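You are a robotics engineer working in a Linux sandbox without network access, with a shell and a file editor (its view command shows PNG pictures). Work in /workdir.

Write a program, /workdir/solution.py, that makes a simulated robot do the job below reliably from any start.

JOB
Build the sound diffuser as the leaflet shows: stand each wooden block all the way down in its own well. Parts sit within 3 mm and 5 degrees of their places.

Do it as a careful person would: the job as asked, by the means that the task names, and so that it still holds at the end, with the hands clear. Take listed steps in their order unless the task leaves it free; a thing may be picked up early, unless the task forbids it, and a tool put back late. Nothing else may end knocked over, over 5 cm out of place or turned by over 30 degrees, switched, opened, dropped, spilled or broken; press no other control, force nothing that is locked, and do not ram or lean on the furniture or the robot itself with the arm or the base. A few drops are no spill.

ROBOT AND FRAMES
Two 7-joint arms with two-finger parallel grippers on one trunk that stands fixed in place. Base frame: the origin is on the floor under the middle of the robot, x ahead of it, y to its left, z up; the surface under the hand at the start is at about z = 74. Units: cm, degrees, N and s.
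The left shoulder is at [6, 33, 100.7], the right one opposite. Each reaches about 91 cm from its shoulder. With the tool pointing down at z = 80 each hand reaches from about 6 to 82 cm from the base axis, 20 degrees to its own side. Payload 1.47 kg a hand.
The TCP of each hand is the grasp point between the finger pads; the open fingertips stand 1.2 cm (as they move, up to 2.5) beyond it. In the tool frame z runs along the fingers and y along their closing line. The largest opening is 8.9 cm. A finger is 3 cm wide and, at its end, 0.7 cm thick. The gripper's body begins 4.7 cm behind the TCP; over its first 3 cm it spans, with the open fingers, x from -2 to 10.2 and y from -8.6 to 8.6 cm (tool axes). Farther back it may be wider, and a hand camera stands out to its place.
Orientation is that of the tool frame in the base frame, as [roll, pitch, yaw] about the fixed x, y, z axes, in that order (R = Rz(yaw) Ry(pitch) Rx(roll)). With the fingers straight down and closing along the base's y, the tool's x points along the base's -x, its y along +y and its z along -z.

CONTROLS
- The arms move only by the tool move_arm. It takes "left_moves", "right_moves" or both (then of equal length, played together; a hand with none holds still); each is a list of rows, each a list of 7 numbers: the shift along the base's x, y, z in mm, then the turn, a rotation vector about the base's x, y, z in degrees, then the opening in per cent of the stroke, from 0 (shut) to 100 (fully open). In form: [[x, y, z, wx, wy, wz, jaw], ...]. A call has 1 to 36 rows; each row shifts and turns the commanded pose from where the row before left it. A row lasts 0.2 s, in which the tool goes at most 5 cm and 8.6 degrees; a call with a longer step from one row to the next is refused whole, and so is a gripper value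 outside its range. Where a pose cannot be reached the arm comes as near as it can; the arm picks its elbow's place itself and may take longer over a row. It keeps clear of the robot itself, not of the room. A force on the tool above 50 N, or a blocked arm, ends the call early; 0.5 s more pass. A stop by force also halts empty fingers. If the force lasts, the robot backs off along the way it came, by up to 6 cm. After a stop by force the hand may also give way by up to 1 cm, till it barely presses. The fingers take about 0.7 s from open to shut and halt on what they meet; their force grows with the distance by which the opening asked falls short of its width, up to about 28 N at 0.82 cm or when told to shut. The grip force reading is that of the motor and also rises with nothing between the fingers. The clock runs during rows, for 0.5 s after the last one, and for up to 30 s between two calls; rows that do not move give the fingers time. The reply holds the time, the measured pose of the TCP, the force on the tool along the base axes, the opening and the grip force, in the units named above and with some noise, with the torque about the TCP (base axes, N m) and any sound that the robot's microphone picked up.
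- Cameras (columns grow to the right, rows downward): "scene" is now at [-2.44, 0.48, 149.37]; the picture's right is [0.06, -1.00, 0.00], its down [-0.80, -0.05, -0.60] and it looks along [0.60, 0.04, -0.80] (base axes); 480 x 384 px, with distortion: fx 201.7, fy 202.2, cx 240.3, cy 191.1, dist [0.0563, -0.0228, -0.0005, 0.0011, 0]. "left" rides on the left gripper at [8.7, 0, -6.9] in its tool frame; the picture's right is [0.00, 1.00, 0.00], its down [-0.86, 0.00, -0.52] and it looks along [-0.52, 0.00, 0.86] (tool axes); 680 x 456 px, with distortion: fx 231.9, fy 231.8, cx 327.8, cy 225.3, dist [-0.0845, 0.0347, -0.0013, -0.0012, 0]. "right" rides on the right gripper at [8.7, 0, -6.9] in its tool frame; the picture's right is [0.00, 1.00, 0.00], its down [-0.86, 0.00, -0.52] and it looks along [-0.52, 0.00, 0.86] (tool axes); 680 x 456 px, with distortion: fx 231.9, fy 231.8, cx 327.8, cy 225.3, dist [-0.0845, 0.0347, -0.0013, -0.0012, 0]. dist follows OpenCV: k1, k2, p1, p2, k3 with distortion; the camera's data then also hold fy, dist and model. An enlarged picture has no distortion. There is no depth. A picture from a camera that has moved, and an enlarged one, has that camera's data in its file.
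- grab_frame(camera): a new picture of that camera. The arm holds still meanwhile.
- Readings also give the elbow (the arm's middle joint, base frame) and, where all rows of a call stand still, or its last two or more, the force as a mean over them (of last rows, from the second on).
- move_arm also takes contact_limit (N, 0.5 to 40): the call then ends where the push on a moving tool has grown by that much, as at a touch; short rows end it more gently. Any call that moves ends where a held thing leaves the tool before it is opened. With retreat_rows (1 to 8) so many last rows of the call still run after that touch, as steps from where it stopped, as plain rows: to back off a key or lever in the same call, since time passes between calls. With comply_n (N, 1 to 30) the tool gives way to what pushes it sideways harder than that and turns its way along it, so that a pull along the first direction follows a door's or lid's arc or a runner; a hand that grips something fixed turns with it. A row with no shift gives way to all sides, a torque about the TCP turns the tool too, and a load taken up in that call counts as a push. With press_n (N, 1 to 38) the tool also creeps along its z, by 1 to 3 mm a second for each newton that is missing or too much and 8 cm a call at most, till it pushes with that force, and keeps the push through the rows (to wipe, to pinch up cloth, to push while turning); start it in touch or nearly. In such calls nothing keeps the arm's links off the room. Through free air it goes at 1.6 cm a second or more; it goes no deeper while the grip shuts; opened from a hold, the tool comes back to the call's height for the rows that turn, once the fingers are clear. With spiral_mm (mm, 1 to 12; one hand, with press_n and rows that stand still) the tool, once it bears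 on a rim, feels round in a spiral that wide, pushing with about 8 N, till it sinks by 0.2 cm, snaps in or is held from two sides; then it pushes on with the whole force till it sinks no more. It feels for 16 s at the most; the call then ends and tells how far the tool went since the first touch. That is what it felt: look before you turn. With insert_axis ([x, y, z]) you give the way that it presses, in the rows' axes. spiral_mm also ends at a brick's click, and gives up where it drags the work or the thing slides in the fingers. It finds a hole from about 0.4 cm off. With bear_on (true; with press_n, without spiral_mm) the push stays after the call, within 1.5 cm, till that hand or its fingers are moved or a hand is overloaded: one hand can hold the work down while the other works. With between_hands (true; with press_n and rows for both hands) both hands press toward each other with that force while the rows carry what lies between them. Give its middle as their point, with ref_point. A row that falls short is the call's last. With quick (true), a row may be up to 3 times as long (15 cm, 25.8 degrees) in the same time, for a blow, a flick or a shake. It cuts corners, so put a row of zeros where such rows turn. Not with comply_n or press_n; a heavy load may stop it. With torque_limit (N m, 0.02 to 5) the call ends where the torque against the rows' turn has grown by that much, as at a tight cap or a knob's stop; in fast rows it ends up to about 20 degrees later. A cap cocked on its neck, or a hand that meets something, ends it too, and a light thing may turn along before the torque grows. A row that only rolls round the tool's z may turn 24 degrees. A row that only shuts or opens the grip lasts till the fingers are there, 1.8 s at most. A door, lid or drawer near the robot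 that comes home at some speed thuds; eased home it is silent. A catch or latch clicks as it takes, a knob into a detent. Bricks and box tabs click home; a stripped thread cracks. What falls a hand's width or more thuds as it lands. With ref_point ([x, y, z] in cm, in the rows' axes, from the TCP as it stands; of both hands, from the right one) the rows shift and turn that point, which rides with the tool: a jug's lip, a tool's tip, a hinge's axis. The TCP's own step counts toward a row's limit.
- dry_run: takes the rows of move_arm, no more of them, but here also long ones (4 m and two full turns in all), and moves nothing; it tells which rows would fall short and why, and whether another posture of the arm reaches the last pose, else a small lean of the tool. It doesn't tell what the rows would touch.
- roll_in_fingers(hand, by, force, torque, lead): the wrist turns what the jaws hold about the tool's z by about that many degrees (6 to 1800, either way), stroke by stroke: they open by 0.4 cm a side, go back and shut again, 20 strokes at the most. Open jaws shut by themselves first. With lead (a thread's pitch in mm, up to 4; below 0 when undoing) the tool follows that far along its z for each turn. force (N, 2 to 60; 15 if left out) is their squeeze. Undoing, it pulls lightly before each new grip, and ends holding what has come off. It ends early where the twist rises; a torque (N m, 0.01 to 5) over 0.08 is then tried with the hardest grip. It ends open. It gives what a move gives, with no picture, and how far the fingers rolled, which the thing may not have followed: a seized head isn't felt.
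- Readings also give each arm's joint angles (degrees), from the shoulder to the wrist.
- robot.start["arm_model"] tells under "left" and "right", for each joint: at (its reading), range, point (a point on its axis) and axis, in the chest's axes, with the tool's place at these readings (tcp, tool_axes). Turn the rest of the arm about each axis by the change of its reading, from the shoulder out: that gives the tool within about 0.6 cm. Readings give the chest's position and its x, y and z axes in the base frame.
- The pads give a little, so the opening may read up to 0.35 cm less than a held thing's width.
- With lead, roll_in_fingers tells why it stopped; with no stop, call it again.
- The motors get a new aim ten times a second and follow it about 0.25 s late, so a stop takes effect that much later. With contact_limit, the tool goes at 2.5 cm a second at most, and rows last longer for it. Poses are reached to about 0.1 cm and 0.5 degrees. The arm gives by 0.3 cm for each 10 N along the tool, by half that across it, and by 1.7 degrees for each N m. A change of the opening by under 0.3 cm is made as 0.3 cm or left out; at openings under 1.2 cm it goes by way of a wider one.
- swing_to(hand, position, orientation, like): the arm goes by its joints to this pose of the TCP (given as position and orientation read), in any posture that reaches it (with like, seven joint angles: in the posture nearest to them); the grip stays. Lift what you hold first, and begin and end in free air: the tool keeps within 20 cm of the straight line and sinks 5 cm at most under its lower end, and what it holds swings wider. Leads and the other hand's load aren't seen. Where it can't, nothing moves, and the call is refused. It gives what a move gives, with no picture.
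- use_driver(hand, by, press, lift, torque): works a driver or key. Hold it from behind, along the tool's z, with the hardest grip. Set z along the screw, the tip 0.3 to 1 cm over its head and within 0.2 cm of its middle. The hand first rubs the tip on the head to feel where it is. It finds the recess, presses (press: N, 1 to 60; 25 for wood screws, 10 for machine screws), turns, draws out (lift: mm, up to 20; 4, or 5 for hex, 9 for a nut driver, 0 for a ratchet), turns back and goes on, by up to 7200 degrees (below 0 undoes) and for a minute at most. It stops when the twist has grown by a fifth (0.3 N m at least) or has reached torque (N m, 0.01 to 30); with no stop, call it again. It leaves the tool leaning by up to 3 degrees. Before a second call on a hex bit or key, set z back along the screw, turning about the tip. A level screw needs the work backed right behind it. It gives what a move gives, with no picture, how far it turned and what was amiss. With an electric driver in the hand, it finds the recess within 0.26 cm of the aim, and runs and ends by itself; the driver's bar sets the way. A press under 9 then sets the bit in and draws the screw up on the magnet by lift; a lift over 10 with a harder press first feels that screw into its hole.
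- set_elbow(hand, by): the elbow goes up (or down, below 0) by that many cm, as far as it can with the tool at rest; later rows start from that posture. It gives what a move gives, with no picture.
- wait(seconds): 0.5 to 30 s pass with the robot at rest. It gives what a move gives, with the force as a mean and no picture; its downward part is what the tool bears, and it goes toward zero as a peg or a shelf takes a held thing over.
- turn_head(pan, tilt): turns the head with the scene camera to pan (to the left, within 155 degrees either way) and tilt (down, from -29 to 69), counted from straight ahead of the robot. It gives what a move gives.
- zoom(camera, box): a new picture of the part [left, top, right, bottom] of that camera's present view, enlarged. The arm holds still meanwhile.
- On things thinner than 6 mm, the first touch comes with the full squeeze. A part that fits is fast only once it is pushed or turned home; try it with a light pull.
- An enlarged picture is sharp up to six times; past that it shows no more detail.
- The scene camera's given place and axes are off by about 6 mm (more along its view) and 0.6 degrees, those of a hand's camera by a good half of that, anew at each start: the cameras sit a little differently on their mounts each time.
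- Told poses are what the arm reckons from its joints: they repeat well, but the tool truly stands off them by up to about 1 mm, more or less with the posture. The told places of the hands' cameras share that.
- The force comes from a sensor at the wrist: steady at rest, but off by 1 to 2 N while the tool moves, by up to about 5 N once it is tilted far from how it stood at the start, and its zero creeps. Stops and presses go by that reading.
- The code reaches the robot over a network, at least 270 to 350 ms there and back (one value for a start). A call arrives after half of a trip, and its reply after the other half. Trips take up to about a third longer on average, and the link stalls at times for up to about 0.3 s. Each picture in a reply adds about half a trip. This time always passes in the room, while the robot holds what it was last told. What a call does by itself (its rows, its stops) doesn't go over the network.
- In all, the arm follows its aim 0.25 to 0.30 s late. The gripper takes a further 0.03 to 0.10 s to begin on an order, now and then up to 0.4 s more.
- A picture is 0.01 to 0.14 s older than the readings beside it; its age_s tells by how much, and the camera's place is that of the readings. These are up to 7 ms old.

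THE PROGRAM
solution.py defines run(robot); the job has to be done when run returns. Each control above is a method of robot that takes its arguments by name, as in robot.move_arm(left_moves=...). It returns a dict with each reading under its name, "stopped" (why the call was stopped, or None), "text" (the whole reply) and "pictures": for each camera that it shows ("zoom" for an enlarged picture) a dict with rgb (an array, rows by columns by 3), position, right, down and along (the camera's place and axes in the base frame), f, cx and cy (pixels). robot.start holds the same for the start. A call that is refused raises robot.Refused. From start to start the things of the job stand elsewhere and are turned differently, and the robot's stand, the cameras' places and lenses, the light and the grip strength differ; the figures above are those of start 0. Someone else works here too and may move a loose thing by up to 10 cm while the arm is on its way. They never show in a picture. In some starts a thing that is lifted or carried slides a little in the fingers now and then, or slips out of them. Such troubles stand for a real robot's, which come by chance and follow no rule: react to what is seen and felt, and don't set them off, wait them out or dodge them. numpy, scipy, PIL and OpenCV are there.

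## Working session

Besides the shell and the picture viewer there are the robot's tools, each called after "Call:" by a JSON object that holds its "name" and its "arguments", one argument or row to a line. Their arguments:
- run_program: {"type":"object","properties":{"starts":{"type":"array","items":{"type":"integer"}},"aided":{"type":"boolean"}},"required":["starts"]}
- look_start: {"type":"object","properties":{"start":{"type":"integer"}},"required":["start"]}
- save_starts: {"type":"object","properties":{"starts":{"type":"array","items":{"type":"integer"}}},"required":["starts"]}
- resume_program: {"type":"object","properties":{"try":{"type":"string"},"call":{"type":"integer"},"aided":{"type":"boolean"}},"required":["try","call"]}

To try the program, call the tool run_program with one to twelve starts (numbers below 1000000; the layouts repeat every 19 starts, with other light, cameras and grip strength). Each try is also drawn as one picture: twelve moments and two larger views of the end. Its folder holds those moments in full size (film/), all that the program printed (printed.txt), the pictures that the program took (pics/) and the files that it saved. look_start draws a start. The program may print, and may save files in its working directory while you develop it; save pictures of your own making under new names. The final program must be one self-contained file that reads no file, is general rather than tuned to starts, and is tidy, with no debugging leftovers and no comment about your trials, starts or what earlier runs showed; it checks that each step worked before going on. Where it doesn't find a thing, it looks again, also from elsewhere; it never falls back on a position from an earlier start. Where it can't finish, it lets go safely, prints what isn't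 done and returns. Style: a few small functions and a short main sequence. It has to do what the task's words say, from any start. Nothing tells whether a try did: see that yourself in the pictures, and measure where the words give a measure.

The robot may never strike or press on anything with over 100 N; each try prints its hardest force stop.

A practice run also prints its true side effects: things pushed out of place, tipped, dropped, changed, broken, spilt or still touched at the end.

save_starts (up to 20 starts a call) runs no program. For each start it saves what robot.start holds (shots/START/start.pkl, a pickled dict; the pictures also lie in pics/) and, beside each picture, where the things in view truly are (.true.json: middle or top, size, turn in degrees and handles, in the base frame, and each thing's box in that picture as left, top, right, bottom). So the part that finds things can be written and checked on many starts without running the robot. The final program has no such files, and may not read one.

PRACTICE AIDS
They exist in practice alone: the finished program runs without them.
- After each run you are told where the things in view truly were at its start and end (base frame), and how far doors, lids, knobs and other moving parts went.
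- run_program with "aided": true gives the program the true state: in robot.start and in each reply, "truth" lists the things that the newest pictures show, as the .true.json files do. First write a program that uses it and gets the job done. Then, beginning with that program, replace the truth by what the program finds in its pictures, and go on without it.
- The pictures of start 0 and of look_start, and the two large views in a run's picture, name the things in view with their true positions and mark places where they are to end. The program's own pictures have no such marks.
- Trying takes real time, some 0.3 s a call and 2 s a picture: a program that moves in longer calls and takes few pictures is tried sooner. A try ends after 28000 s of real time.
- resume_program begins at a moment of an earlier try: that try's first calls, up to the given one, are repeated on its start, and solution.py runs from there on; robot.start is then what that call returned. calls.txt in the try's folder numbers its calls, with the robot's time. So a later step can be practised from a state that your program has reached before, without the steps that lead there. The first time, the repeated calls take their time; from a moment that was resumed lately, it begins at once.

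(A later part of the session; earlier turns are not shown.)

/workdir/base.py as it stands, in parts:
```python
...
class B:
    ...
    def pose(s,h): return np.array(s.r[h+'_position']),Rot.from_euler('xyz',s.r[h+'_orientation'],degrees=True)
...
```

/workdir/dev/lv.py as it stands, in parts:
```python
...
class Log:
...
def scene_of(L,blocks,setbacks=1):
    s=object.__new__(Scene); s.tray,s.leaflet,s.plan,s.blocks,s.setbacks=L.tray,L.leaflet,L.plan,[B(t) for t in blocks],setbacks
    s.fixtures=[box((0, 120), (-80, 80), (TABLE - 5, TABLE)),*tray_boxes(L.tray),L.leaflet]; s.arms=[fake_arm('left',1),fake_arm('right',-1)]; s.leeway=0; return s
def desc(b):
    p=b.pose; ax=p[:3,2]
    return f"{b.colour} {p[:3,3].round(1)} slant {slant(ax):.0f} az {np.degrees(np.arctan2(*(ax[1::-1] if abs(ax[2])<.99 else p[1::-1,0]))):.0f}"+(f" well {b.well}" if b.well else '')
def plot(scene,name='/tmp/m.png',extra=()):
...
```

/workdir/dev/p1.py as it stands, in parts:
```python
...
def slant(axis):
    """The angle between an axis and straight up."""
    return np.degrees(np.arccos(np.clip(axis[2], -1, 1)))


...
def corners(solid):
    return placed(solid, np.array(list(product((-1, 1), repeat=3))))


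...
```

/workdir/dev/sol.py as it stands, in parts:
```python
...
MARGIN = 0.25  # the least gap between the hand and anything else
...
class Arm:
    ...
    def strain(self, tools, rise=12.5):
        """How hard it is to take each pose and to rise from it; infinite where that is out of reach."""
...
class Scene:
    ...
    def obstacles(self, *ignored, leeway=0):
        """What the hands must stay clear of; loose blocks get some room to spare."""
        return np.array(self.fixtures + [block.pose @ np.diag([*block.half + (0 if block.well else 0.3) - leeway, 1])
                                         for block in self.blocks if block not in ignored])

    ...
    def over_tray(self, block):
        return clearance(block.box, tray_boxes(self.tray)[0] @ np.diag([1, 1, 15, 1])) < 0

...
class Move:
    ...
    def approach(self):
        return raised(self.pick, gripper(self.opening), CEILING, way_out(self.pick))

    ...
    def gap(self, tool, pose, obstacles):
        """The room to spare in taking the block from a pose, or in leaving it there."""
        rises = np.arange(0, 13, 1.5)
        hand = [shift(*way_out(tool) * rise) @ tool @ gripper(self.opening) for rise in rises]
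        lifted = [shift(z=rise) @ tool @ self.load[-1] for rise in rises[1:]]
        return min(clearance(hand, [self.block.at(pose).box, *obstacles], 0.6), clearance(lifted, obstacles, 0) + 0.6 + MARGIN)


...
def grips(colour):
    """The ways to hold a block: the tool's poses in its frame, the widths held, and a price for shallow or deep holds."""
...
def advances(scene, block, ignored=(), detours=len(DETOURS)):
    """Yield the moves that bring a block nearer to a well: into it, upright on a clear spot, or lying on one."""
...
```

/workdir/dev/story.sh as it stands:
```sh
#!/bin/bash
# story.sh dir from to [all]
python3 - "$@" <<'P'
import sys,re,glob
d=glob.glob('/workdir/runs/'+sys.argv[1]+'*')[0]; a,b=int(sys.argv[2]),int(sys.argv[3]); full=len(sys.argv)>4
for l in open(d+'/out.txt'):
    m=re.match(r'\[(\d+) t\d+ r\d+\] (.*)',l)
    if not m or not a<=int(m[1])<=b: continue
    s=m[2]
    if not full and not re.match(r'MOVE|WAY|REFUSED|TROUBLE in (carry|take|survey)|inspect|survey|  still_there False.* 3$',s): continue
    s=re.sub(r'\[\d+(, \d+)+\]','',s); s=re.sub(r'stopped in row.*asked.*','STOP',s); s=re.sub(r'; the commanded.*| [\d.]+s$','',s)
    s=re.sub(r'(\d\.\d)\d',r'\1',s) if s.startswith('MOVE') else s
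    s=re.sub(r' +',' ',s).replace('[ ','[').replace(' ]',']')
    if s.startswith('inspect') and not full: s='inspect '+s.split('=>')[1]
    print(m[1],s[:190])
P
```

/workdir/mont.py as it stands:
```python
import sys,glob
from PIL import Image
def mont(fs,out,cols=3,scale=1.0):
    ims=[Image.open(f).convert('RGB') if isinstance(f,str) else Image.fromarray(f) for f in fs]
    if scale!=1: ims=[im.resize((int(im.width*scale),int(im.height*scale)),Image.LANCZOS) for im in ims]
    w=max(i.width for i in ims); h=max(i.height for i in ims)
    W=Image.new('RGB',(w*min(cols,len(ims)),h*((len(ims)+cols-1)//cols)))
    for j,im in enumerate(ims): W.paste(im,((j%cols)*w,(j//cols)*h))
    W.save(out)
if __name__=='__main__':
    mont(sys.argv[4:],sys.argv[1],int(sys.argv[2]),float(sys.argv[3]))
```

```bash
cd /workdir; cat dev/p1.py
```

```text
"""Build the sound diffuser: read the leaflet's plan, then seat the blocks colour by colour.

Lengths are in cm and angles in degrees. A pose is a 4 x 4 matrix. A box is the matrix that
maps the cube from -1 to 1 onto it. A block's frame lies in its middle, with z along its
height. The tray's frame lies on the table under its middle, with x away from its red mark.
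"""
from contextlib import suppress
from dataclasses import dataclass
from functools import cache
from itertools import islice, pairwise, product

import cv2
import numpy as np
from numpy.linalg import inv, norm
from scipy import ndimage
from scipy.optimize import least_squares
from scipy.spatial.transform import Rotation

TABLE = 74.0
HEIGHTS = {'white': 3.0, 'orange': 5.5, 'teal': 8.0, 'brown': 10.5}  # in the order of the leaflet's steps
COLOURS = list(HEIGHTS)
SIDE, CHAMFER = 3.6, 0.16
PITCH, ROWS, COLUMNS = 4.0, 4, 5
DECK, FLOOR, RIDGE, RIM = 1.0, 1.2, 2.1, 2.2  # heights of the base plate, the wells' floor, their walls' roofs and tops
PLATE = (9.5, 11.5)  # half the size of the tray's base plate
LEAN, PRINT_SCALE, PRINT_HEIGHT = 26, 0.51, 6.3  # of the leaflet and of its view from above
TIP = 2.47  # how far the fingertips stand beyond the TCP when they hold a block
UP = np.array([0.0, 0.0, 1.0])
DOWN = np.diag([1.0, -1.0, -1.0, 1.0])  # the tool pointing down, its camera on the far side
RANDOM = np.random.default_rng(0)


class Trouble(Exception):
    """A step did not work as expected."""


# Geometry

def shift(x=0.0, y=0.0, z=0.0):
    pose = np.eye(4)
    pose[:3, 3] = x, y, z
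    return pose


def turn(x=0.0, y=0.0, z=0.0):
    pose = np.eye(4)
    pose[:3, :3] = Rotation.from_rotvec([x, y, z], degrees=True).as_matrix()
    return pose


def nudged(pose, step):
    """The pose shifted by step[:3] and turned about its own origin by step[3:], in base axes."""
    return shift(*pose[:3, 3] + step[:3]) @ turn(*step[3:]) @ shift(*-pose[:3, 3]) @ pose


def difference(start, end):
    """The step that nudges one pose to the other."""
    spin = Rotation.from_matrix(end[:3, :3] @ start[:3, :3].T).as_rotvec(degrees=True)
    return np.r_[end[:3, 3] - start[:3, 3], spin]


def placed(pose, points):
    return points @ pose[:3, :3].T + pose[:3, 3]


def unit(vectors):
    return vectors / np.maximum(norm(vectors, axis=-1, keepdims=True), 1e-9)


def slant(axis):
    """The angle between an axis and straight up."""
    return np.degrees(np.arccos(np.clip(axis[2], -1, 1)))


def ramp(value, start, end):
    return np.clip((value - start) / (end - start), 0, 1)


def lattice(*axes):
    return np.stack(np.meshgrid(*axes, indexing='ij'), -1).squeeze().astype(float)


def box(x, y, z):
    """The box that spans these three ranges."""
    ranges = np.array([x, y, z], float)
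    return shift(*ranges.mean(1)) @ np.diag([*np.ptp(ranges, axis=1) / 2, 1])


def corners(solid):
    return placed(solid, np.array(list(product((-1, 1), repeat=3))))


def lowest(boxes):
    return np.min(boxes[..., 2, 3] - np.abs(boxes[..., 2, :3]).sum(-1))


def clearance(movers, obstacles, enough=2.0):
    """The least gap between two sets of boxes, by separating axes; below zero where they overlap."""
    a, b = np.reshape(movers, (-1, 4, 4)), np.reshape(obstacles, (-1, 4, 4))
    apart = np.abs(a[:, None, :3, 3] - b[:, :3, 3]) - np.abs(a[:, None, :3, :3]).sum(-1) - np.abs(b[:, :3, :3]).sum(-1)
    i, j = np.nonzero(apart.max(-1) < enough)
    if not len(i):
        return enough
    edges = np.concatenate([a[i, :3, :3], b[j, :3, :3]], 2)
    sides = unit(edges.transpose(0, 2, 1))
    axes = np.concatenate([sides, unit(np.cross(sides[:, :3, None], sides[:, None, 3:]).reshape(-1, 9, 3))], 1)
    gaps = np.abs(axes @ (a[i, :3, 3:] - b[j, :3, 3:]))[..., 0] - np.abs(axes @ edges).sum(-1)
    return min(enough, np.where(norm(axes, axis=-1) > 0.5, gaps, -np.inf).max(1).min())


def hidden(eye, points, boxes):
    """Which points lie in or behind one of the boxes, seen from the eye."""
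    into = inv(np.reshape(boxes, (-1, 4, 4)))
    origin = (into @ [*eye, 1])[:, None, :3]
    rays = (points - eye) @ into[:, :3, :3].transpose(0, 2, 1) + 1e-9
    near, far = np.sort([(-1 - origin) / rays, (1 - origin) / rays], axis=0)
    return (np.maximum(near.max(-1), 0) < np.minimum(far.min(-1), 1)).any(0)


@cache
def gripper(opening):
    """Boxes round the hand in the tool frame: fingers and their links first, then body, wrist and camera."""
    links = [(1.5, 0.75, 0.0), (1.0, 1.6, 0.8), (1.4, 2.3, 3.4), (1.4, 3.6, 4.9), (1.0, 5.2, 6.2)]
    parts = [box((-wide, wide), (side * opening / 2, side * (opening / 2 + thick)), (-6.5, TIP - back))
             for wide, thick, back in links for side in (-1, 1)]
    return np.array(parts + [box((-2.6, 2.6), (-5.4, 5.4), (-9, -4.6)), box((-6.2, 5), (-7, 7), (-19, -8)),
                             box((-11, 11), (-11, 11), (-31, -19)), box((4, 10.5), (-1.8, 1.8), (-13, -6.3))])


def tray_boxes(tray):
    x, y = PITCH * ROWS / 2 + 0.12, PITCH * COLUMNS / 2 + 0.12
    return [tray @ box((-x, x), (-y, y), (0, RIM)), tray @ box((-PLATE[0], PLATE[0]), (-PLATE[1], PLATE[1]), (0, FLOOR)),
            tray @ box((-1.3, 1.3), (-13.8, 13.8), (0, FLOOR))]


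def cell(row, column):
    """A well's place in the tray's frame; rows count from the far side, columns from the left."""
    return shift(PITCH * ((ROWS - 1) / 2 - row), PITCH * ((COLUMNS - 1) / 2 - column))


# Pictures

class View:
    """A picture with its camera; its tone is log red/green, log green/blue and log brightness."""

    def __init__(self, picture, tool, opening):
        self.rgb = picture['rgb'].astype(np.float32)
        self.tool = tool
        self.hand = list(tool @ gripper(round(opening, 1))[:11])
        self.told = shift(*picture['position'])
        self.told[:3, :3] = Rotation.from_matrix(np.transpose([picture[k] for k in ('right', 'down', 'along')])).as_matrix()
        self.camera = self.told
        self.focus = np.array([picture['f'], picture.get('fy', picture['f'])])
        self.middle = np.array([picture['cx'], picture['cy']])
        self.dist = picture.get('dist', np.zeros(5))
        logs = np.log(cv2.GaussianBlur(self.rgb, (0, 0), 0.7) + 4)
        self.tone = np.dstack([logs[..., 0] - logs[..., 1], logs[..., 1] - logs[..., 2], logs.mean(2)])

    @property
    def eye(self):
        return self.camera[:3, 3]

    def remount(self, error):
        """Correct the camera's place by an error of its mount, given in the tool frame."""
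        self.camera = self.tool @ nudged(inv(self.tool) @ self.told, error)

    def project(self, points):
        local = placed(inv(self.camera), points)
        x, y = (local[..., i] / np.maximum(local[..., 2], 1e-3) for i in (0, 1))
        k1, k2, p1, p2, k3 = self.dist
        r = np.minimum(x * x + y * y, 9)
        gain = 1 + r * (k1 + r * (k2 + r * k3))
        bent = [x * gain + 2 * p1 * x * y + p2 * (r + 2 * x * x), y * gain + 2 * p2 * x * y + p1 * (r + 2 * y * y)]
        return (np.stack(bent, -1) * self.focus + self.middle).astype(np.float32)

    def sample(self, image, points):
        """The image's values at a 2D array of points in the room; NaN outside the picture."""
        return cv2.remap(image, self.project(points), None, cv2.INTER_LINEAR, borderValue=(np.nan,) * 4)

    def sees(self, points, blockers):
        pixels = self.project(points)
        framed = ((pixels > 4) & (pixels < np.array(self.rgb.shape[1::-1]) - 5)).all(1)
        return framed & ~hidden(self.eye, points, self.hand + blockers)

    def silhouette(self, boxes):
        mask = np.zeros(self.rgb.shape[:2], np.uint8)
        for solid in boxes:
            points = placed(solid, lattice(*[np.linspace(-1, 1, 5)] * 3).reshape(-1, 3))
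            ahead = points[unit(points - self.eye) @ self.camera[:3, 2] > 0.3]
            if len(ahead) > 2:
                cv2.fillConvexPoly(mask, cv2.convexHull(self.project(ahead).astype(np.int32)), 1)
        return cv2.dilate(mask, np.ones((5, 5))) > 0

    def table_tone(self):
        ground = lattice(np.arange(25, 85), np.arange(-50, 50), [TABLE])
        tones = self.sample(self.tone, ground).reshape(-1, 3)
        return np.median(tones[self.sees(ground.reshape(-1, 3), [])], 0)


def likeness(tone, colour):
    """From 0 to 1, how much a tone (relative to the table's) is like a colour. The table is like white."""
    a, b, light = np.moveaxis(tone, -1, 0)
    shade = np.maximum(-light, 0)
    if colour == 'white':
        return ramp(b - 0.2 * shade, 0.2, 0.14) * ramp(np.abs(a) - 0.08 * shade, 0.14, 0.09) * ramp(shade, 1.3, 1.0)
    if colour == 'orange':
        return ramp(a - 0.16 * shade, 0.24, 0.32) * ramp(b, 0.38, 0.48)
    if colour == 'teal':
        return ramp(a, -0.15, -0.3)
    if colour == 'brown':
        return ramp(a - 0.75 * b, 0.02, 0.07) * ramp(a, 0.1, 0.17) * ramp(b - 0.2 * a, -0.05, 0.02) * ramp(b, 0.52, 0.44)
    if colour == 'red':
        return ramp(a - 2.5 * b, 0, 0.2) * ramp(a, 0.3, 0.45)
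    return ramp(b, 0.12, 0.18) * ramp(a - 0.75 * b, 0.03, -0.02) * ramp(a, 0, 0.05)


# The tray and the leaflet

def match_tray(view, plane, size, yaws, scale=1.0):
    """Find the tray's wooden border and red mark on a plane; gives the score and the frame there."""
    step, reach = 0.2 * scale, 68
    ground = placed(plane, lattice(*[np.arange(-size, size, step)] * 2, [0]))
    tone = view.sample(view.tone, ground)
    wood, red = (np.nan_to_num(likeness(tone, colour)) for colour in ('wood', 'red'))
    patch = lattice(*[np.arange(-reach, reach + 1) * 0.2] * 2, [0])
    found = []
    for yaw in yaws:
        x, y, _ = np.moveaxis(placed(turn(z=-yaw), patch), -1, 0)
        out = np.maximum(np.abs(x) - PLATE[0], np.abs(y) - PLATE[1])
        border, ring, mark = (np.float32(part / part.sum()) for part in (
            (out < 0) & (out > -1.2), (out > 0) & (out < 1.2), (np.abs(x + 8.8) < 0.5) & (np.abs(y) < 3.5)))
        scores = cv2.matchTemplate(wood, border - ring, cv2.TM_CCORR) + 0.3 * cv2.matchTemplate(red, mark, cv2.TM_CCORR)
        _, score, _, (j, i) = cv2.minMaxLoc(scores)
        found.append((score, shift(*ground[i + reach, j + reach] - plane[:3, 3]) @ plane @ turn(z=yaw)))
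    return max(found, key=lambda match: match[0])


def tray_walls(tray):
    """The middle of each wall's roof, and the direction across that wall."""
    x, y = (PITCH * (np.arange(count + 1) - count / 2) for count in (ROWS, COLUMNS))
    across_x = lattice(x, y[:-1] + PITCH / 2, [RIDGE]).reshape(-1, 3)
    across_y = lattice(x[:-1] + PITCH / 2, y, [RIDGE]).reshape(-1, 3)
    return placed(tray, np.r_[across_x, across_y]), np.repeat(tray[:3, :2].T, [len(across_x), len(across_y)], 0)


def sight_walls(view, tray, reach):
    """Rays in the camera's frame to the bright roofs of the walls, and which of them are clear."""
    middles, across = tray_walls(tray)
    offsets = np.arange(-reach - 0.3, reach + 0.3, 0.02)
    lines = middles[:, None] + across[:, None] * offsets[:, None]
    along = np.cross(across, UP)[:, None]
    tone = np.mean([view.sample(view.tone, lines + along * t) for t in np.linspace(-1.2, 1.2, 13)], 0)
    slope = ndimage.gaussian_filter1d(tone[..., 2], 1.5, order=1)
    band = np.sqrt(np.maximum(np.roll(slope, 6, 1), 0) * np.maximum(-np.roll(slope, -6, 1), 0))
    band = ndimage.gaussian_filter1d(np.nan_to_num(band * likeness(tone, 'wood')), 1.5) * (np.abs(offsets) < reach)
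    roofs = lines[np.arange(len(lines)), band.argmax(1)]
    return placed(inv(view.camera), roofs), band.max(1) > 0.3 * np.median(band.max(1))


def calibrate(views, rough):
    """Fit the error of the camera's mount and the tray's frame to several views of its walls."""
    def apply(unknowns):
        for view in views:
            view.remount(unknowns[:6])
        return nudged(rough, np.r_[unknowns[6:8], 0, 0, 0, unknowns[8]])

    def misses(unknowns):
        middles, across = tray_walls(apply(unknowns))
        for view, (rays, clear) in zip(views, sightings):
            rays = rays @ view.camera[:3, :3].T
            hits = view.eye + rays * (middles[:, 2:] - view.eye[2]) / rays[:, 2:]
            yield from ((hits - middles) * across).sum(1)[clear]

    spread = np.array([0.4, 0.4, 0.4, 0.6, 0.6, 0.6, 5, 5, 10])
    unknowns = np.zeros(9)
    for reach in (1.6, 0.8, 0.3, 0.2):
        sightings = [sight_walls(view, apply(unknowns), reach) for view in views]
        unknowns = least_squares(lambda u: np.r_[np.array(list(misses(u))) / 0.03, u / spread], unknowns, loss='soft_l1').x
    good = np.sum(np.abs(list(misses(unknowns))) < 0.06) / (len(views) * len(tray_walls(rough)[0]))
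    return good, unknowns[:6], apply(unknowns)


def red_mark(views, tray):
    """How much of the red mark the views show where this frame of the tray expects it."""
    points = placed(tray, lattice([-8.8], np.linspace(-3, 3, 7), [DECK]))[None]
    return np.nansum([likeness(view.sample(view.tone, points), 'red') for view in views])


def locate_print(view, guess):
    """Find the frame of the leaflet's view from above, which is at a known height on the leaning sheet."""
    spot, yaws = guess, np.arange(-30, 31, 5)
    for size, step in ((24, 2.5), (10, 1), (9, 0)):
        planes = [shift(*spot) @ turn(z=yaw) @ turn(y=LEAN - 90) for yaw in yaws]
        matches = [match_tray(view, plane, size, [0], PRINT_SCALE) for plane in planes]
        best = np.argmax([score for score, _ in matches])
        score, frame = matches[best]
        ray = frame[:3, 3] - view.eye
        spot, yaws = view.eye + ray * (guess[2] - view.eye[2]) / ray[2], yaws[best] + step * np.arange(-4, 5)
    return score, frame


def read_cells(view, frame):
    """The colour printed in each well of the view from above ('wood' if it stays empty), or None if unclear."""
    patch = lattice(*[np.linspace(-0.9, 0.9, 7)] * 2, [0])
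    paper = lattice([-10.5, 10.3], np.linspace(-10, 10, 21), [0])
    neutral = np.nanmedian(view.sample(view.tone, placed(frame, paper * PRINT_SCALE)), (0, 1))
    cells = {}
    for place in product(range(ROWS), range(COLUMNS)):
        tone = view.sample(view.tone, placed(frame, placed(cell(*place), patch) * PRINT_SCALE)) - neutral
        shares = {colour: np.nan_to_num(likeness(tone, colour)).mean() for colour in COLOURS + ['wood']}
        shares['wood'] -= shares['orange']
        cells[place] = max(shares, key=shares.get)
        if shares[cells[place]] < 0.6:
            return None
    return cells


# Blocks

@dataclass(eq=False)
class Block:
    colour: str
    pose: np.ndarray
    well: tuple = None  # set once it is seated where the plan wants it

    @property
    def half(self):
        return np.array([SIDE, SIDE, HEIGHTS[self.colour]]) / 2

    @property
    def box(self):
        return self.pose @ np.diag([*self.half, 1])

    def at(self, pose):
        return Block(self.colour, pose)


@cache
def outline(height):
    """Points on a block's edges: for each its place, its edge's direction and the normals of the two faces."""
    a, b, h = SIDE / 2, SIDE / 2 - CHAMFER, height / 2
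    out, slope = (1, 0, 0), unit(np.array([1, 0, 1]))
    edges = [((a, -a, h - CHAMFER), (a, a, h - CHAMFER), out, slope), ((b, -b, h), (b, b, h), slope, UP),
             ((a, a, 0), (a, a, h - CHAMFER), out, (0, 1, 0))]
    rows = np.array([(np.add(start, np.subtract(end, start) * t), unit(np.subtract(end, start)), first, second)
                     for start, end, first, second in edges for t in np.linspace(0.1, 0.9, 9 if start[2] else 2 + int(height / 3))])
    return np.concatenate([rows @ (turn(z=90 * k) @ turn(x=flip))[:3, :3].T for k in range(4) for flip in (0, 180)]).transpose(1, 0, 2)


def skin():
    """Points on the faces of the cube from -1 to 1, and their normals."""
    face = lattice([1], *[np.linspace(-0.8, 0.8, 4)] * 2).reshape(-1, 3)
    points = np.concatenate([side * np.roll(face, k, 1) for k in range(3) for side in (-1, 1)])
    return points, np.trunc(points)


def sight_edges(view, block, blockers, reach):
    """Search across the block's visible edges; gives for each point its place, the direction across the edge,
    a pixel's size there, and the offsets and strengths of the five best steps in brightness."""
    points, along, first, second = outline(HEIGHTS[block.colour]) @ block.pose[:3, :3].T
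    points = points + block.pose[:3, 3]
    facing = np.sum([((view.eye - points) * normal).sum(1) > 0 for normal in (first, second)], 0)
    keep = np.flatnonzero((facing > 0) & view.sees(points, blockers))
    if not len(keep):
        return np.zeros((0, 17))
    points, along, outer = points[keep], along[keep], facing[keep, None] == 1
    across = unit(np.cross(along, view.eye - points))
    across *= np.sign((across * (first + second)[keep]).sum(1, keepdims=True))
    pixel = (points - view.eye) @ view.camera[:3, 2:3] / view.focus[0]
    span = reach / pixel + 1.5
    steps = np.arange(-int(span.max()) - 4, int(span.max()) + 4.1, 0.5)
    lines = points[:, None] + across[:, None] * (steps * pixel)[..., None]
    rgb = np.mean([view.sample(view.rgb, lines + along[:, None] * t) for t in (-0.12, 0, 0.12)], 0)
    slope = norm(ndimage.gaussian_filter1d(rgb, 1.2, 1, order=1), axis=2) / (norm(rgb, axis=2).mean(1, keepdims=True) + 40)
    like = likeness(view.sample(view.tone, lines), block.colour)
    if block.colour == 'white':  # it takes on the tint of what is near, and the table is like it
        fits = np.maximum(np.roll(like, 5, 1), 0.8)
    else:
        fits = np.maximum(np.roll(like, 5, 1), 0.4) * (1 - 0.6 * np.roll(like, -5, 1) * outer)
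    left, right = np.roll(slope, 1, 1), np.roll(slope, -1, 1)
    peaks = (slope >= left) & (slope >= right) & (np.abs(steps) < span)
    strengths = np.nan_to_num(peaks * fits * slope ** 2 / (slope ** 2 + 0.012 ** 2))
    offsets = pixel * (steps + np.nan_to_num((right - left) / (8 * slope - 4 * left - 4 * right + 1e-9)).clip(-0.25, 0.25))
    best = np.argsort(-strengths * np.exp(-(steps / span) ** 2), axis=1)[:, :5]
    return np.c_[points, across, pixel, np.take_along_axis(offsets, best, 1), np.take_along_axis(strengths, best, 1)]


def fit(block, views, blockers, freedom=np.eye(6), reaches=(0.8, 0.4, 0.15), starts=40):
    """Draw a block onto its edges in the views by the steps that freedom spans; gives its support and pose."""
    pose, sizes = block.pose, np.sqrt(freedom ** 2 @ np.repeat([1, 40 / norm(block.half)], 3) ** 2)
    for reach in reaches:
        edges = np.concatenate([sight_edges(view, block.at(pose), blockers, reach) for view in views])
        if len(edges) < 12:
            return 0.0, pose
        points, across, pixel, offsets, strengths = np.split(edges, [3, 6, 7, 12], axis=1)
        effect = np.c_[across, np.radians(np.cross(points - pose[:3, 3], across))] @ freedom.T * sizes
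        steps = RANDOM.normal(0, reach, (starts, len(freedom))) * np.linspace(0, 0.6, starts)[:, None]
        for slack in (0.2, 0.12, 0.06, 0.03, 0, 0):
            scale = np.hypot(0.6 * pixel, 0.035) + slack * reach
            misses = offsets - (steps @ effect.T)[..., None]
            pulls = strengths / (1 + 0.25 * (misses / scale) ** 2) ** 3
            weighted = effect.T * (pulls.sum(2) / scale.T ** 2)[:, None]
            steps += np.linalg.solve(weighted @ effect + 4 * np.eye(len(freedom)),
                                     ((pulls * misses).sum(2) / scale.T ** 2 @ effect)[..., None])[..., 0]
        supports = pulls.max(2).mean(1)
        pose = nudged(pose, steps[supports.argmax()] * sizes @ freedom)
    return supports.max(), pose


def colour_share(block, views, blockers):
    """The share of the block's visible faces that has its colour."""
    points, normals = skin()
    points, normals = placed(block.box, points), normals @ block.pose[:3, :3].T
    shares = [np.zeros(2)]
    for view in views:
        seen = view.sees(points, blockers) & ((unit(view.eye - points) * normals).sum(1) > 0.3)
        shares.append(likeness(view.sample(view.tone, points[None])[0, seen], block.colour))
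    return np.concatenate(shares).mean()


def rested(block):
    """The block's pose laid flat on the table if it is nearly so, else None."""
    axis = np.abs(block.pose[2, :3]).argmax()
    up = block.pose[:3, axis] * np.sign(block.pose[2, axis])
    rise = TABLE + block.half[axis] - block.pose[2, 3]
    if slant(up) > 6 or abs(rise) > 0.3:
        return None
    return nudged(block.pose, np.r_[0, 0, rise, slant(up) * unit(np.cross(up, UP))])


SLIDE = np.eye(6)[[0, 1, 5]]


def refine(block, views, blockers):
    """Fit a block freely, or sliding on the table where it rests there; gives a score and the block."""
    support, pose = fit(block, views, blockers)
    flat = rested(block.at(pose))
    if flat is not None:
        support, pose = fit(block.at(flat), views, blockers, SLIDE, (0.15,))
    block = block.at(pose)
    sunken = lowest(block.box) < TABLE - 0.5 or clearance(block.box, blockers) < -1.4
    return support * colour_share(block, views, blockers) * (0.6 if sunken else 1 if flat is None else 1.1), block


def lookalikes(block):
    """The block with the cube at one of its ends left in place, and the rest turned aside."""
    end = max(block.half[2] - block.half[0], 0)
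    return [block.at(block.pose @ shift(z=z) @ turn(*flip) @ shift(z=end))
            for z in {-end, end} for flip in ((90, 0), (-90, 0), (0, 90), (0, -90))]


def brighter_than_table(tone):
    """From 0 to 1, how much each pixel outshines the bare table around it."""
    light, ground = tone[..., 2], 0.1
    bare = likeness(tone, 'white') * ramp(light, -0.6, -0.3)
    for _ in range(2):
        ground = cv2.blur(bare * np.clip(light, ground - 0.25, ground + 0.12), (61, 61)) / (cv2.blur(bare, (61, 61)) + 1e-3)
    return ramp(light - ground, 0.1, 0.25)


def colour_volume(views, colour, known, leaflet, grid):
    """For each point of a grid over the table, how well the views agree that an unknown block of this colour is there."""
    total, count = 0, 0
    for view in views:
        like = likeness(view.tone, colour)
        unsure = np.max([likeness(view.tone, other) for other in COLOURS[1:]], 0)
        if colour == 'white':
            like, unsure = like * brighter_than_table(view.tone), np.maximum(unsure, like)
        evidence = np.maximum(like, 0.35 * unsure)
        evidence[view.silhouette([leaflet] + [other.box for other in known if other.colour == colour])] = 0.35
        weight = np.where(view.silhouette([leaflet] + [other.box for other in known]) & (evidence <= 0.35), 0.3, 1)
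        image = np.dstack([evidence * weight, weight]).astype(np.float32) * ~view.silhouette(view.hand)[..., None]
        values = np.nan_to_num(view.sample(image, grid.reshape(len(grid), -1, 3))).reshape(*grid.shape[:3], 2)
        behind = view.eye[:2] + (grid - view.eye)[..., :2] * (view.eye[2] - TABLE) / (view.eye[2] - grid[..., 2:])
        values[((behind < grid[0, 0, 0, :2]) | (behind > grid[-1, -1, 0, :2])).any(-1)] *= 0.2
        total, count = total + values[..., 0], count + values[..., 1]
    return (total + 0.2) / (count + 0.7)


def guess_poses(colour, volume, origin, voxel, seed, count=150):
    """Let standing, lying and tumbled guesses climb the colour volume; gives the best few of each kind."""
    half, kind = Block(colour, None).half, np.arange(3 * count) // count
    points, normals = skin()

    def worth(middles, turns):
        axes = turns.as_matrix().transpose(0, 2, 1)
        places = (points * half) @ axes + middles[:, None]
        weights = np.maximum((normals @ axes)[..., 2], 0) + (0.05 if colour == 'white' else 0.7)
        values = ndimage.map_coordinates(volume, np.moveaxis((places - origin) / voxel, -1, 0), order=1)
        return (values * weights).sum(1) / weights.sum(1)

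    free = np.where(kind[:, None] == 2, 1, SLIDE.sum(0))
    angles = RANDOM.uniform(0, 360, (len(kind), 3)) * free[:, 3:] + np.outer(kind == 1, [90, 0, 0])
    turns = Rotation.from_euler('xyz', angles, degrees=True)
    middles = seed + RANDOM.normal(0, 0.8, (len(kind), 3))
    middles[kind < 2, 2] = origin[2] + voxel + np.where(kind == 0, half[2], half[0])[kind < 2]
    scores = worth(middles, turns)
    for size in np.geomspace(1, 0.12, 70):
        steps = RANDOM.normal(0, size, free.shape) * free * (RANDOM.random(free.shape) < 0.6)
        trial = middles + steps[:, :3], Rotation.from_rotvec(0.4 * steps[:, 3:]) * turns
        better = (new := worth(*trial)) > scores
        middles[better], scores[better] = trial[0][better], new[better]
        turns = Rotation.from_quat(np.where(better[:, None], trial[1].as_quat(), turns.as_quat()))
    ranks = np.argsort(-scores)
    picks = [i for k, some in enumerate((2, 3, 8)) for i in ranks[kind[ranks] == k][:4 * some:4] if scores[i] > 0.88 * scores.max()]
    return [shift(*middles[i]) @ turn(*turns[i].as_rotvec(degrees=True)) for i in picks]


def search(views, colour, known, tray, leaflet):
    """Yield scores and blocks of a colour that may lie on the table, the likeliest first. The known may grow meanwhile."""
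    voxel = 0.6
    grid = tray[:3, 3] + lattice(np.arange(-42, 42, voxel), np.arange(-64, 64, voxel), np.arange(-voxel, 17, voxel))
    volume = colour_volume(views, colour, known, leaflet, grid)
    volume[..., 0] = 0
    seeds, struck = ndimage.uniform_filter(volume, (5, 5, 3)), 0
    while True:
        for other in known[struck:]:
            outside = (np.abs(placed(inv(other.pose), grid)) - other.half).max(-1)
            volume[outside < -0.3], seeds[outside < (1.2 if other.colour == colour else 0.3)] = 0, 0
        seed, struck = grid.reshape(-1, 3)[seeds.argmax()], len(known)
        if seeds.max() < 0.45:
            return
        others, best = [other.box for other in known], (0, None)
        for pose in guess_poses(colour, volume, grid[0, 0, 0], voxel, seed):
            score, block = refine(Block(colour, pose), views, others + tray_boxes(tray))
            if score > best[0] and clearance(block.box, others + [leaflet]) > -1:
                best = score, block
            if best[0] > 0.5:
                break
        seeds[(np.abs(grid - seed) < [2, 2, 3]).all(-1)] = 0
        yield best
```

```bash
cd /workdir; ls runs | tail -12; dev/story.sh 018_start68 0 700 | head -40
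```

```text
017_start64
017_start65
018_start56
018_start60
018_start61
018_start62
018_start66
018_start67
018_start68
018_start69
018_start70
018_start71
73 survey done 0.48 18 seated 0
77 MOVE 1 left white [55.2 32.4 75.5] slant 0 yaw -8 -> [52.0 3.8 76.7] slant 0 tilts 0 0 grip [0. 0. 2.2] 
93 MOVE 2 left white [69.1 30.3 75.5] slant 0 yaw -71 -> [64.0 -0.1 76.7] slant 0 tilts 0 0 grip [0. 0. 2.2] 
114 MOVE 3 right white [46.7 -36.7 75.5] slant 0 yaw 17 -> [60.0 -8.1 76.7] slant 0 tilts 0 0 grip [0. 0. 2.2] 
130 MOVE 4 right white [66.2 -25.1 75.5] slant 0 yaw -3 -> [56.0 -4.1 76.7] slant 0 tilts 0 0 grip [0. 0. 2.2] 
146 WAY white [76.23 8.02 75.5] slant 0 yaw 169 advances 0 [('brown', None)]
151 MOVE 5 left brown [63.1 23.9 79.2] slant 0 yaw -77 -> [38.0 30. 79.2] slant 0 tilts 0 0 grip [0. 0. 5.1] 
166 MOVE 6 left white [76.2 8.0 75.5] slant 0 yaw 169 -> [33.0 -25. 75.8] slant 90 tilts 45 45 grip [-0. -1.6 1.6] 40
173 TROUBLE in carry_out the fingers missed the white block
173 TROUBLE in take_step the fingers missed the white block
208 inspect  0.57 white [76.12 8.01 75.5] slant 0 yaw 169 err [0.02 0.01 0.] [0.57 0.25 0.25 0.24] 
208 survey done 0.48 18 seated 4
209 MOVE 7 left white [76.1 8.0 75.5] slant 0 yaw 169 -> [33.0 -25. 75.8] slant 90 tilts 45 45 grip [-0. -1.6 1.6] 40
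216 TROUBLE in carry_out the fingers missed the white block
216 TROUBLE in take_step the fingers missed the white block
251 inspect  0.64 white [76.02 7.97 75.5] slant 0 yaw -11 err [0.02 -0.03 0.] [0.64 0.24 0.23 0.23] 
251 survey done 0.48 18 seated 4
252 MOVE 8 left white [76.0 7.9 75.5] slant 0 yaw -11 -> [33.0 -25. 75.8] slant 90 tilts 45 45 grip [0. 1.6 1.6] 40
259 TROUBLE in carry_out the fingers missed the white block
259 TROUBLE in take_step the fingers missed the white block
294 inspect  0.71 white [76. 7.96 75.5] slant 0 yaw 169 err [-0. 0.06 0.] [0.71 0.35 0.26 0.26] 
294 survey done 0.48 18 seated 4
295 MOVE 9 left white [76. 7.9 75.5] slant 0 yaw 169 -> [33.0 -25. 75.8] slant 90 tilts 45 45 grip [-0. -1.6 1.6] 40
302 TROUBLE in carry_out the fingers missed the white block
302 TROUBLE in take_step the fingers missed the white block
337 inspect  0.71 white [75.91 7.92 75.5] slant 0 yaw -11 err [0.01 0.02 0.] [0.71 0.26 0.25 0.25] 
337 survey done 0.48 18 seated 4
338 MOVE 10 left white [75.9 7.9 75.5] slant 0 yaw -11 -> [33.0 -25. 75.8] slant 90 tilts 45 45 grip [0. 1.6 1.6] 40
345 TROUBLE in carry_out the fingers missed the white block
345 TROUBLE in take_step the fingers missed the white block
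380 inspect  0.59 white [75.89 7.88 75.5] slant 0 yaw -101 err [-0.01 -0.02 0.] [0.59 0.38 0.26 0.23] 
380 survey done 0.48 18 seated 4
381 MOVE 11 left white [75.8 7.8 75.5] slant 0 yaw -101 -> [33.0 -25. 75.8] slant 90 tilts 45 45 grip [-1.6 0. 1.6] 40
388 TROUBLE in carry_out the fingers missed the white block
388 TROUBLE in take_step the fingers missed the white block
423 inspect  0.6 white [75.85 7.84 75.5] slant 0 yaw 79 err [-0.05 0.04 0.] [0.6 0.27 0.24 0.24] 
423 survey done 0.48 18 seated 4
424 MOVE 12 left white [75.8 7.8 75.5] slant 0 yaw 79 -> [38.0 -20. 75.8] slant 90 tilts 54 36 grip [2.1 -0. 1.5] 40
431 TROUBLE in carry_out the fingers missed the white block
431 TROUBLE in take_step the fingers missed the white block
```

```bash
cd /workdir; cat > dev/t68.py <<'E'
from lv import *
L=Log('018_start68')
ev=[e for e in L.events if e[0] in('move','way')]
print([e[0] for e in ev][:10])
e=ev[4]; s=scene_of(L,e[-1],0)
for b in s.blocks: print(desc(b))
plot(s)
print(L.tray[:3,3], corners(L.leaflet).round(1))
w=[b for b in s.blocks if b.colour=='white' and not b.well][0]
tools,widths,prices=grips('white')
for a in s.arms:
    st=a.strain(w.pose@tools); ok=np.isfinite(st)
    print(a.name, ok.sum())
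    for k in np.flatnonzero(ok)[::4]:
        T=w.pose@tools[k]
        m=Move(a,w,tools[k],widths[k],w.pose,0)
        obs=s.obstacles(w)
        gaps=[m.gap(m.pick,w.pose,o[None]) for o in obs]
        print(' tilt %.0f'%slant(-T[:3,2]),'along',T[:3,2].round(2),'y',T[:3,1].round(2),'cam',T[:3,0].round(2),'strain %.1f'%st[k],'gap %.2f'%min(gaps),[i for i,g in enumerate(gaps) if g<MARGIN])
E
dev/py dev/t68.py
```

```text
['move', 'move', 'move', 'move', 'way', 'move', 'move', 'move', 'move', 'move']
brown [ 55.2 -21.8  79.2] slant 0 az 25
brown [63.2 23.9 79.2] slant 0 az -77
brown [36.8 -5.6 79.2] slant 0 az 117
brown [60.6 39.7 79.2] slant 0 az 13
teal [71.7  1.8 78. ] slant 0 az -93
teal [45.3 -7.6 78. ] slant 0 az 173
teal [45.6 14.9 78. ] slant 0 az 172
teal [ 79.8 -31.7  78. ] slant 0 az 178
orange [70.5 -6.  76.8] slant 0 az -11
orange [54.9 14.2 76.8] slant 0 az -72
orange [81.1 25.  76.8] slant 0 az 49
orange [ 69.5 -41.5  76.8] slant 0 az 55
orange [ 62.  -40.7  76.8] slant 0 az 36
white [76.2  8.  75.5] slant 0 az 169
white [52.   3.9 76.7] slant 0 az 0 well (3, 0)
white [64.  -0.1 76.7] slant 0 az 0 well (0, 1)
white [60.  -8.1 76.7] slant 0 az 0 well (1, 3)
white [56.  -4.1 76.7] slant 0 az 0 well (2, 2)
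[58.02 -4.12 74.  ] [[ 94.1 -27.2  67.1]
 [ 80.8 -27.2  73.6]
 [ 94.1  17.8  67.1]
 [ 80.8  17.8  73.6]
 [108.1 -27.2  95.9]
 [ 94.8 -27.2 102.4]
 [108.1  17.8  95.9]
 [ 94.8  17.8 102.4]]
left 12
 tilt 36 along [ 0.58 -0.11 -0.81] y [-0.19 -0.98  0.  ] cam [ 0.79 -0.15  0.59] strain 3.5 gap -2.96 [0, 9]
 tilt 27 along [ 0.45 -0.09 -0.89] y [-0.19 -0.98  0.  ] cam [ 0.87 -0.17  0.45] strain 2.3 gap -2.44 [0, 9]
 tilt 18 along [ 0.3  -0.06 -0.95] y [-0.19 -0.98  0.  ] cam [ 0.93 -0.18  0.31] strain 1.5 gap -1.97 [9]
right 19
 tilt 54 along [ 0.79 -0.15 -0.59] y [-0.19 -0.98  0.  ] cam [ 0.58 -0.11  0.81] strain 4.9 gap -1.81 [0, 1, 9, 14]
 tilt 45 along [ 0.69 -0.13 -0.71] y [-0.19 -0.98  0.  ] cam [ 0.69 -0.13  0.71] strain 4.4 gap -2.48 [0, 9]
 tilt 36 along [ 0.58 -0.11 -0.81] y [-0.19 -0.98  0.  ] cam [ 0.79 -0.15  0.59] strain 4.1 gap -2.96 [0, 9]
 tilt 54 along [ 0.15  0.79 -0.59] y [ 0.98 -0.19 -0.  ] cam [0.11 0.58 0.81] strain 5.5 gap -4.55 [0, 4, 9, 13]
 tilt 45 along [ 0.13  0.69 -0.71] y [ 0.98 -0.19 -0.  ] cam [0.13 0.69 0.71] strain 4.9 gap -3.78 [9, 13]
```

```bash
cd /workdir; grep -hE "MOVE.*\] -?[24]0 [0-9.]+s$" runs/01[78]_*/out.txt | grep -v white | cut -c1-200 | head; echo; grep -A8 "MOVE 6 " runs/018_start68/out.txt | cut -c1-200; cat dev/t_lying.py; cat dev/t_plan.py
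```

```text
[424 t1023 r776] MOVE 20 left teal [77.47 31.63 75.8 ] slant 90 yaw -26 -> [ 37.86 -10.    75.8 ] slant 90 tilts 9 9 grip [0.   2.24 2.56] -40 0.5s
[342 t784 r601] MOVE 13 left teal [68.99  4.19 77.88] slant 51 yaw -145 -> [37.91 10.   75.8 ] slant 90 tilts 6 45 grip [0.   1.61 3.81] -20 0.3s
[687 t1536 r1725] MOVE 25 left teal [69.07  4.81 76.46] slant 90 yaw 180 -> [ 32.91 -25.    75.8 ] slant 90 tilts 26 9 grip [-0.   -2.88 -2.66] 40 0.3s
[810 t1850 r1961] MOVE 31 left teal [69.08  4.8  76.47] slant 90 yaw -0 -> [ 27.91 -30.    75.8 ] slant 90 tilts 26 9 grip [-0.   -2.88  2.66] 40 0.5s
[298 t718 r571] MOVE 13 right orange [75.65  8.56 76.75] slant 0 yaw 173 -> [ 38.06 -20.    75.8 ] slant 90 tilts 45 45 grip [0.   2.06 3.01] -20 0.6s
[336 t791 r614] MOVE 13 right orange [59.07 -5.   77.89] slant 70 yaw -0 -> [38.06 15.   75.8 ] slant 90 tilts 16 36 grip [2.36 0.   2.67] 20 0.5s
[374 t877 r669] MOVE 14 right orange [59.16 -4.99 77.9 ] slant 71 yaw 179 -> [38.06 15.   75.8 ] slant 90 tilts 17 36 grip [-2.36  0.    2.67] 20 0.4s
[296 t684 r545] MOVE 12 right orange [75.64  8.54 76.75] slant 0 yaw 83 -> [ 38.07 -20.    75.8 ] slant 90 tilts 45 45 grip [-2.06  0.    3.01] -20 0.6s
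[304 t740 r612] MOVE 12 left orange [59.99 10.67 78.9 ] slant 48 yaw 95 -> [ 48.09 -35.    75.8 ] slant 90 tilts 30 36 grip [2.12 0.   2.49] -40 1.5s
[517 t1250 r1014] MOVE 19 right orange [52.01 11.96 77.88] slant 71 yaw 90 -> [33.09 -5.   75.8 ] slant 90 tilts 1 18 grip [-2.78  0.    1.85] -20 1.0s

[166 t381 r330] MOVE 6 left white [76.23  8.02 75.5 ] slant 0 yaw 169 -> [ 33.02 -25.    75.8 ] slant 90 tilts 45 45 grip [-0.   -1.61  1.61] 40 0.4s
[170 t395 r337]   mv left [75.36, 9.53, 77.11] [180.0, -45.5, -61.1] F [0.0, -0.1, -0.4] w 8.88 q [-10  58  32  85  35  19 -90] 
[171 t397 r338]   pre 0.77 [-0.1   0.13 -0.16] v 44 err [0.04 0.16 0.  ]
[173 t401 r340] TROUBLE in carry_out the fingers missed the white block
[173 t401 r340] TROUBLE in take_step the fingers missed the white block
[199 t450 r375] search white v 45 0.62 white [76.17  8.01 75.5 ] slant 0 yaw 170 err [0.07 0.01 0.  ] 2.8s
[208 t475 r390] inspect white [76.17  8.01 75.5 ] slant 0 yaw 170 => 0.57 white [76.12  8.01 75.5 ] slant 0 yaw 169 err [0.02 0.01 0.  ] [0.57 0.25 0.25 0.24] [55, 56, 57]
[208 t475 r390] survey done 0.48 18 seated 4 5.2s
[209 t475 r391] MOVE 7 left white [76.12  8.01 75.5 ] slant 0 yaw 169 -> [ 33.02 -25.    75.8 ] slant 90 tilts 45 45 grip [-0.   -1.61  1.61] 40 0.4s
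from lv import *
import time,os
from multiprocessing import Pool
def one(d):
    rng=np.random.default_rng(1); L=Log(d+'/log.pkl'); ev=[e for e in L.events if e[0]=='move']; out=[]; seen=[]
    for e in ev:
        b0=B(e[2][0])
        if abs(b0.pose[2,2])<.99 or not any(norm(t[1][:3,3]-b0.pose[:3,3])<1 for t in ev[0][5]): continue
        for rep in range(3):
            s=scene_of(L,[t for t in e[5] if norm(t[1][:3,3]-b0.pose[:3,3])>.5])
            for _ in range(50):
                p=shift(*b0.pose[:2,3]+rng.normal(0,5,2),TABLE+1.8)@turn(z=rng.uniform(0,360))@turn(x=90); b=b0.at(p)
                if clearance(b.box,s.obstacles()[1:])>-.25 and abs(p[1,3]-L.tray[1,3])<62: break
            s.blocks.append(b); t=time.time()
            r='direct' if first_workable(s,advances(s,b)) else 'blocked' if any(advances(s,b,s.blocks)) else 'none'
            out.append((r,b.colour,*p[:2,3].round(),round(np.degrees(np.arctan2(p[1,2],p[0,2]))%180),round(clearance(b.box,L.leaflet,20),1),round(clearance(b.box,tray_boxes(L.tray),20),1),round(time.time()-t,1)))
    return out
ds=[d for d in sorted(glob.glob('/workdir/runs/01[24]_*')) if os.path.exists(d+'/log.pkl') and not d.endswith(('34','48'))][:int(os.environ.get('N',14))]
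with Pool(2) as p: R=sum(p.map(one,ds),[])
import collections
print(collections.Counter(r[0] for r in R),'tmax',max(r[-1] for r in R))
for r in R:
    if r[0] in ('none',): print(*r[1:],end=' | ')
from lv import *
import time,os
from multiprocessing import Pool
def sim(L,blocks,verbose=False):
    s=scene_of(L,blocks); log=[]
    def carry(scene,m):
        log.append(f"{m.block.colour[0]}{'*' if m.block.well else ''}{'~' if m.askew else ''}"); scene.blocks.remove(m.block); b=scene.enter(m.block.at(m.goal)); log[-1]+='W' if b.well else 's' if abs(m.goal[2,2])>.9 else 'l'
    sol.carry_out=carry; t=time.time(); r='ok'
    try:
        while s.unfilled() and not s.missing(s.unfilled()[0][0]) or any(not b.well and s.over_tray(b) for b in s.blocks):
            take_step(s)
            if len(log)>60: r='LOOP'; break
    except Trouble: r='STUCK'
    return r,len(log),round(time.time()-t),' '.join(log[:14]),s
def one(d):
    L=Log(d+'/log.pkl'); out=[]; seen=set()
    for i,e in enumerate(L.events):
        if e[0] not in('move','way'): continue
        s=scene_of(L,e[-1]); odd=[b for b in s.blocks if not b.well and s.over_tray(b)]
        key=tuple(np.round(np.array([b.pose[:3,3] for b in odd])/2).ravel())
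        if not odd or key in seen: continue
        seen.add(key); r=sim(L,e[-1]); out.append((d.split('/')[-1],i,*r[:4],[desc(b) for b in odd] if r[0]!='ok' else ''))
    return out
if __name__=='__main__':
    ds=[d for d in sorted(glob.glob('/workdir/runs/'+os.environ.get('RUN','01[24]')+'_*')) if os.path.exists(d+'/log.pkl') and not d.endswith('012_start34')]
    with Pool(2) as p: R=sum(p.map(one,ds,1),[])
    print(len(R),'states')
    for r in R:
        if r[2]!='ok' or '*' in r[5] or r[4]>15: print(*r)
```

```bash
cd /workdir; cat > dev/t61.py <<'E'
from lv import *
L=Log('018_start61')
ev=[e for e in L.events if e[0] in('move','way')]
e=ev[-1]; s=scene_of(L,e[-1],0)
for b in s.blocks:
    if not b.well: print(desc(b))
plot(s)
print(L.tray[:3,3], corners(L.leaflet).round(1)[1])
w=[b for b in s.blocks if not b.well and s.over_tray(b)][0]
import collections
c=collections.Counter()
for m in islice(advances(s,w),300):
    T=m.pick
    c[(m.arm.name,m.askew,round(slant(-T[:3,2])),tuple(T[:3,2].round(2)),tuple(T[:3,1].round(2)),tuple(m.approach[:3,3].round(1)),float(m.arm.strain(m.approach,0).round(1)),float(m.arm.strain(T).round(1)))]+=1
for k,v in c.items(): print(k,v)
E
dev/py dev/t61.py | sed 's/np.float64//g'; grep "dry:" runs/018_start61/out.txt | head -3 | cut -c1-330
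```

```text
brown [53.7 29.7 79.2] slant 0 az -82
brown [ 69.5 -27.7  79.2] slant 0 az -42
brown [38.1 -5.  79.2] slant 0 az 45
brown [72.5 16.2 79.2] slant 0 az 52
teal [69.5 22.1 76.5] slant 90 az -90
[58.07 11.05 74.  ] [ 79.9 -21.7  73.5]
[589 t1343 r1081]   dry: left hand would fall short: row 5, 6, 7 (row 5: the arm is stretched; short by 4.2 cm and 6.0 degrees; another posture of the arm reaches the last pose)
[590 t1343 r1082]   dry: left hand would fall short: row 5, 6, 7 (row 5: the arm is stretched; short by 4.2 cm and 6.0 degrees; another posture of the arm reaches the last pose)
[591 t1343 r1082]   dry: left hand would fall short: row 5, 6, 7 (row 5: the arm is stretched; short by 4.2 cm and 6.0 degrees; another posture of the arm reaches the last pose)Traceback (most recent call last):
  File "/workdir/dev/t61.py", line 9, in <module>
    w=[b for b in s.blocks if not b.well and s.over_tray(b)][0]
      ~~~~~~~~~~~~~~~~~~~~~~~~~~~~~~~~~~~~~~~~~~~~~~~~~~~~~~^^^
IndexError: list index out of range
```

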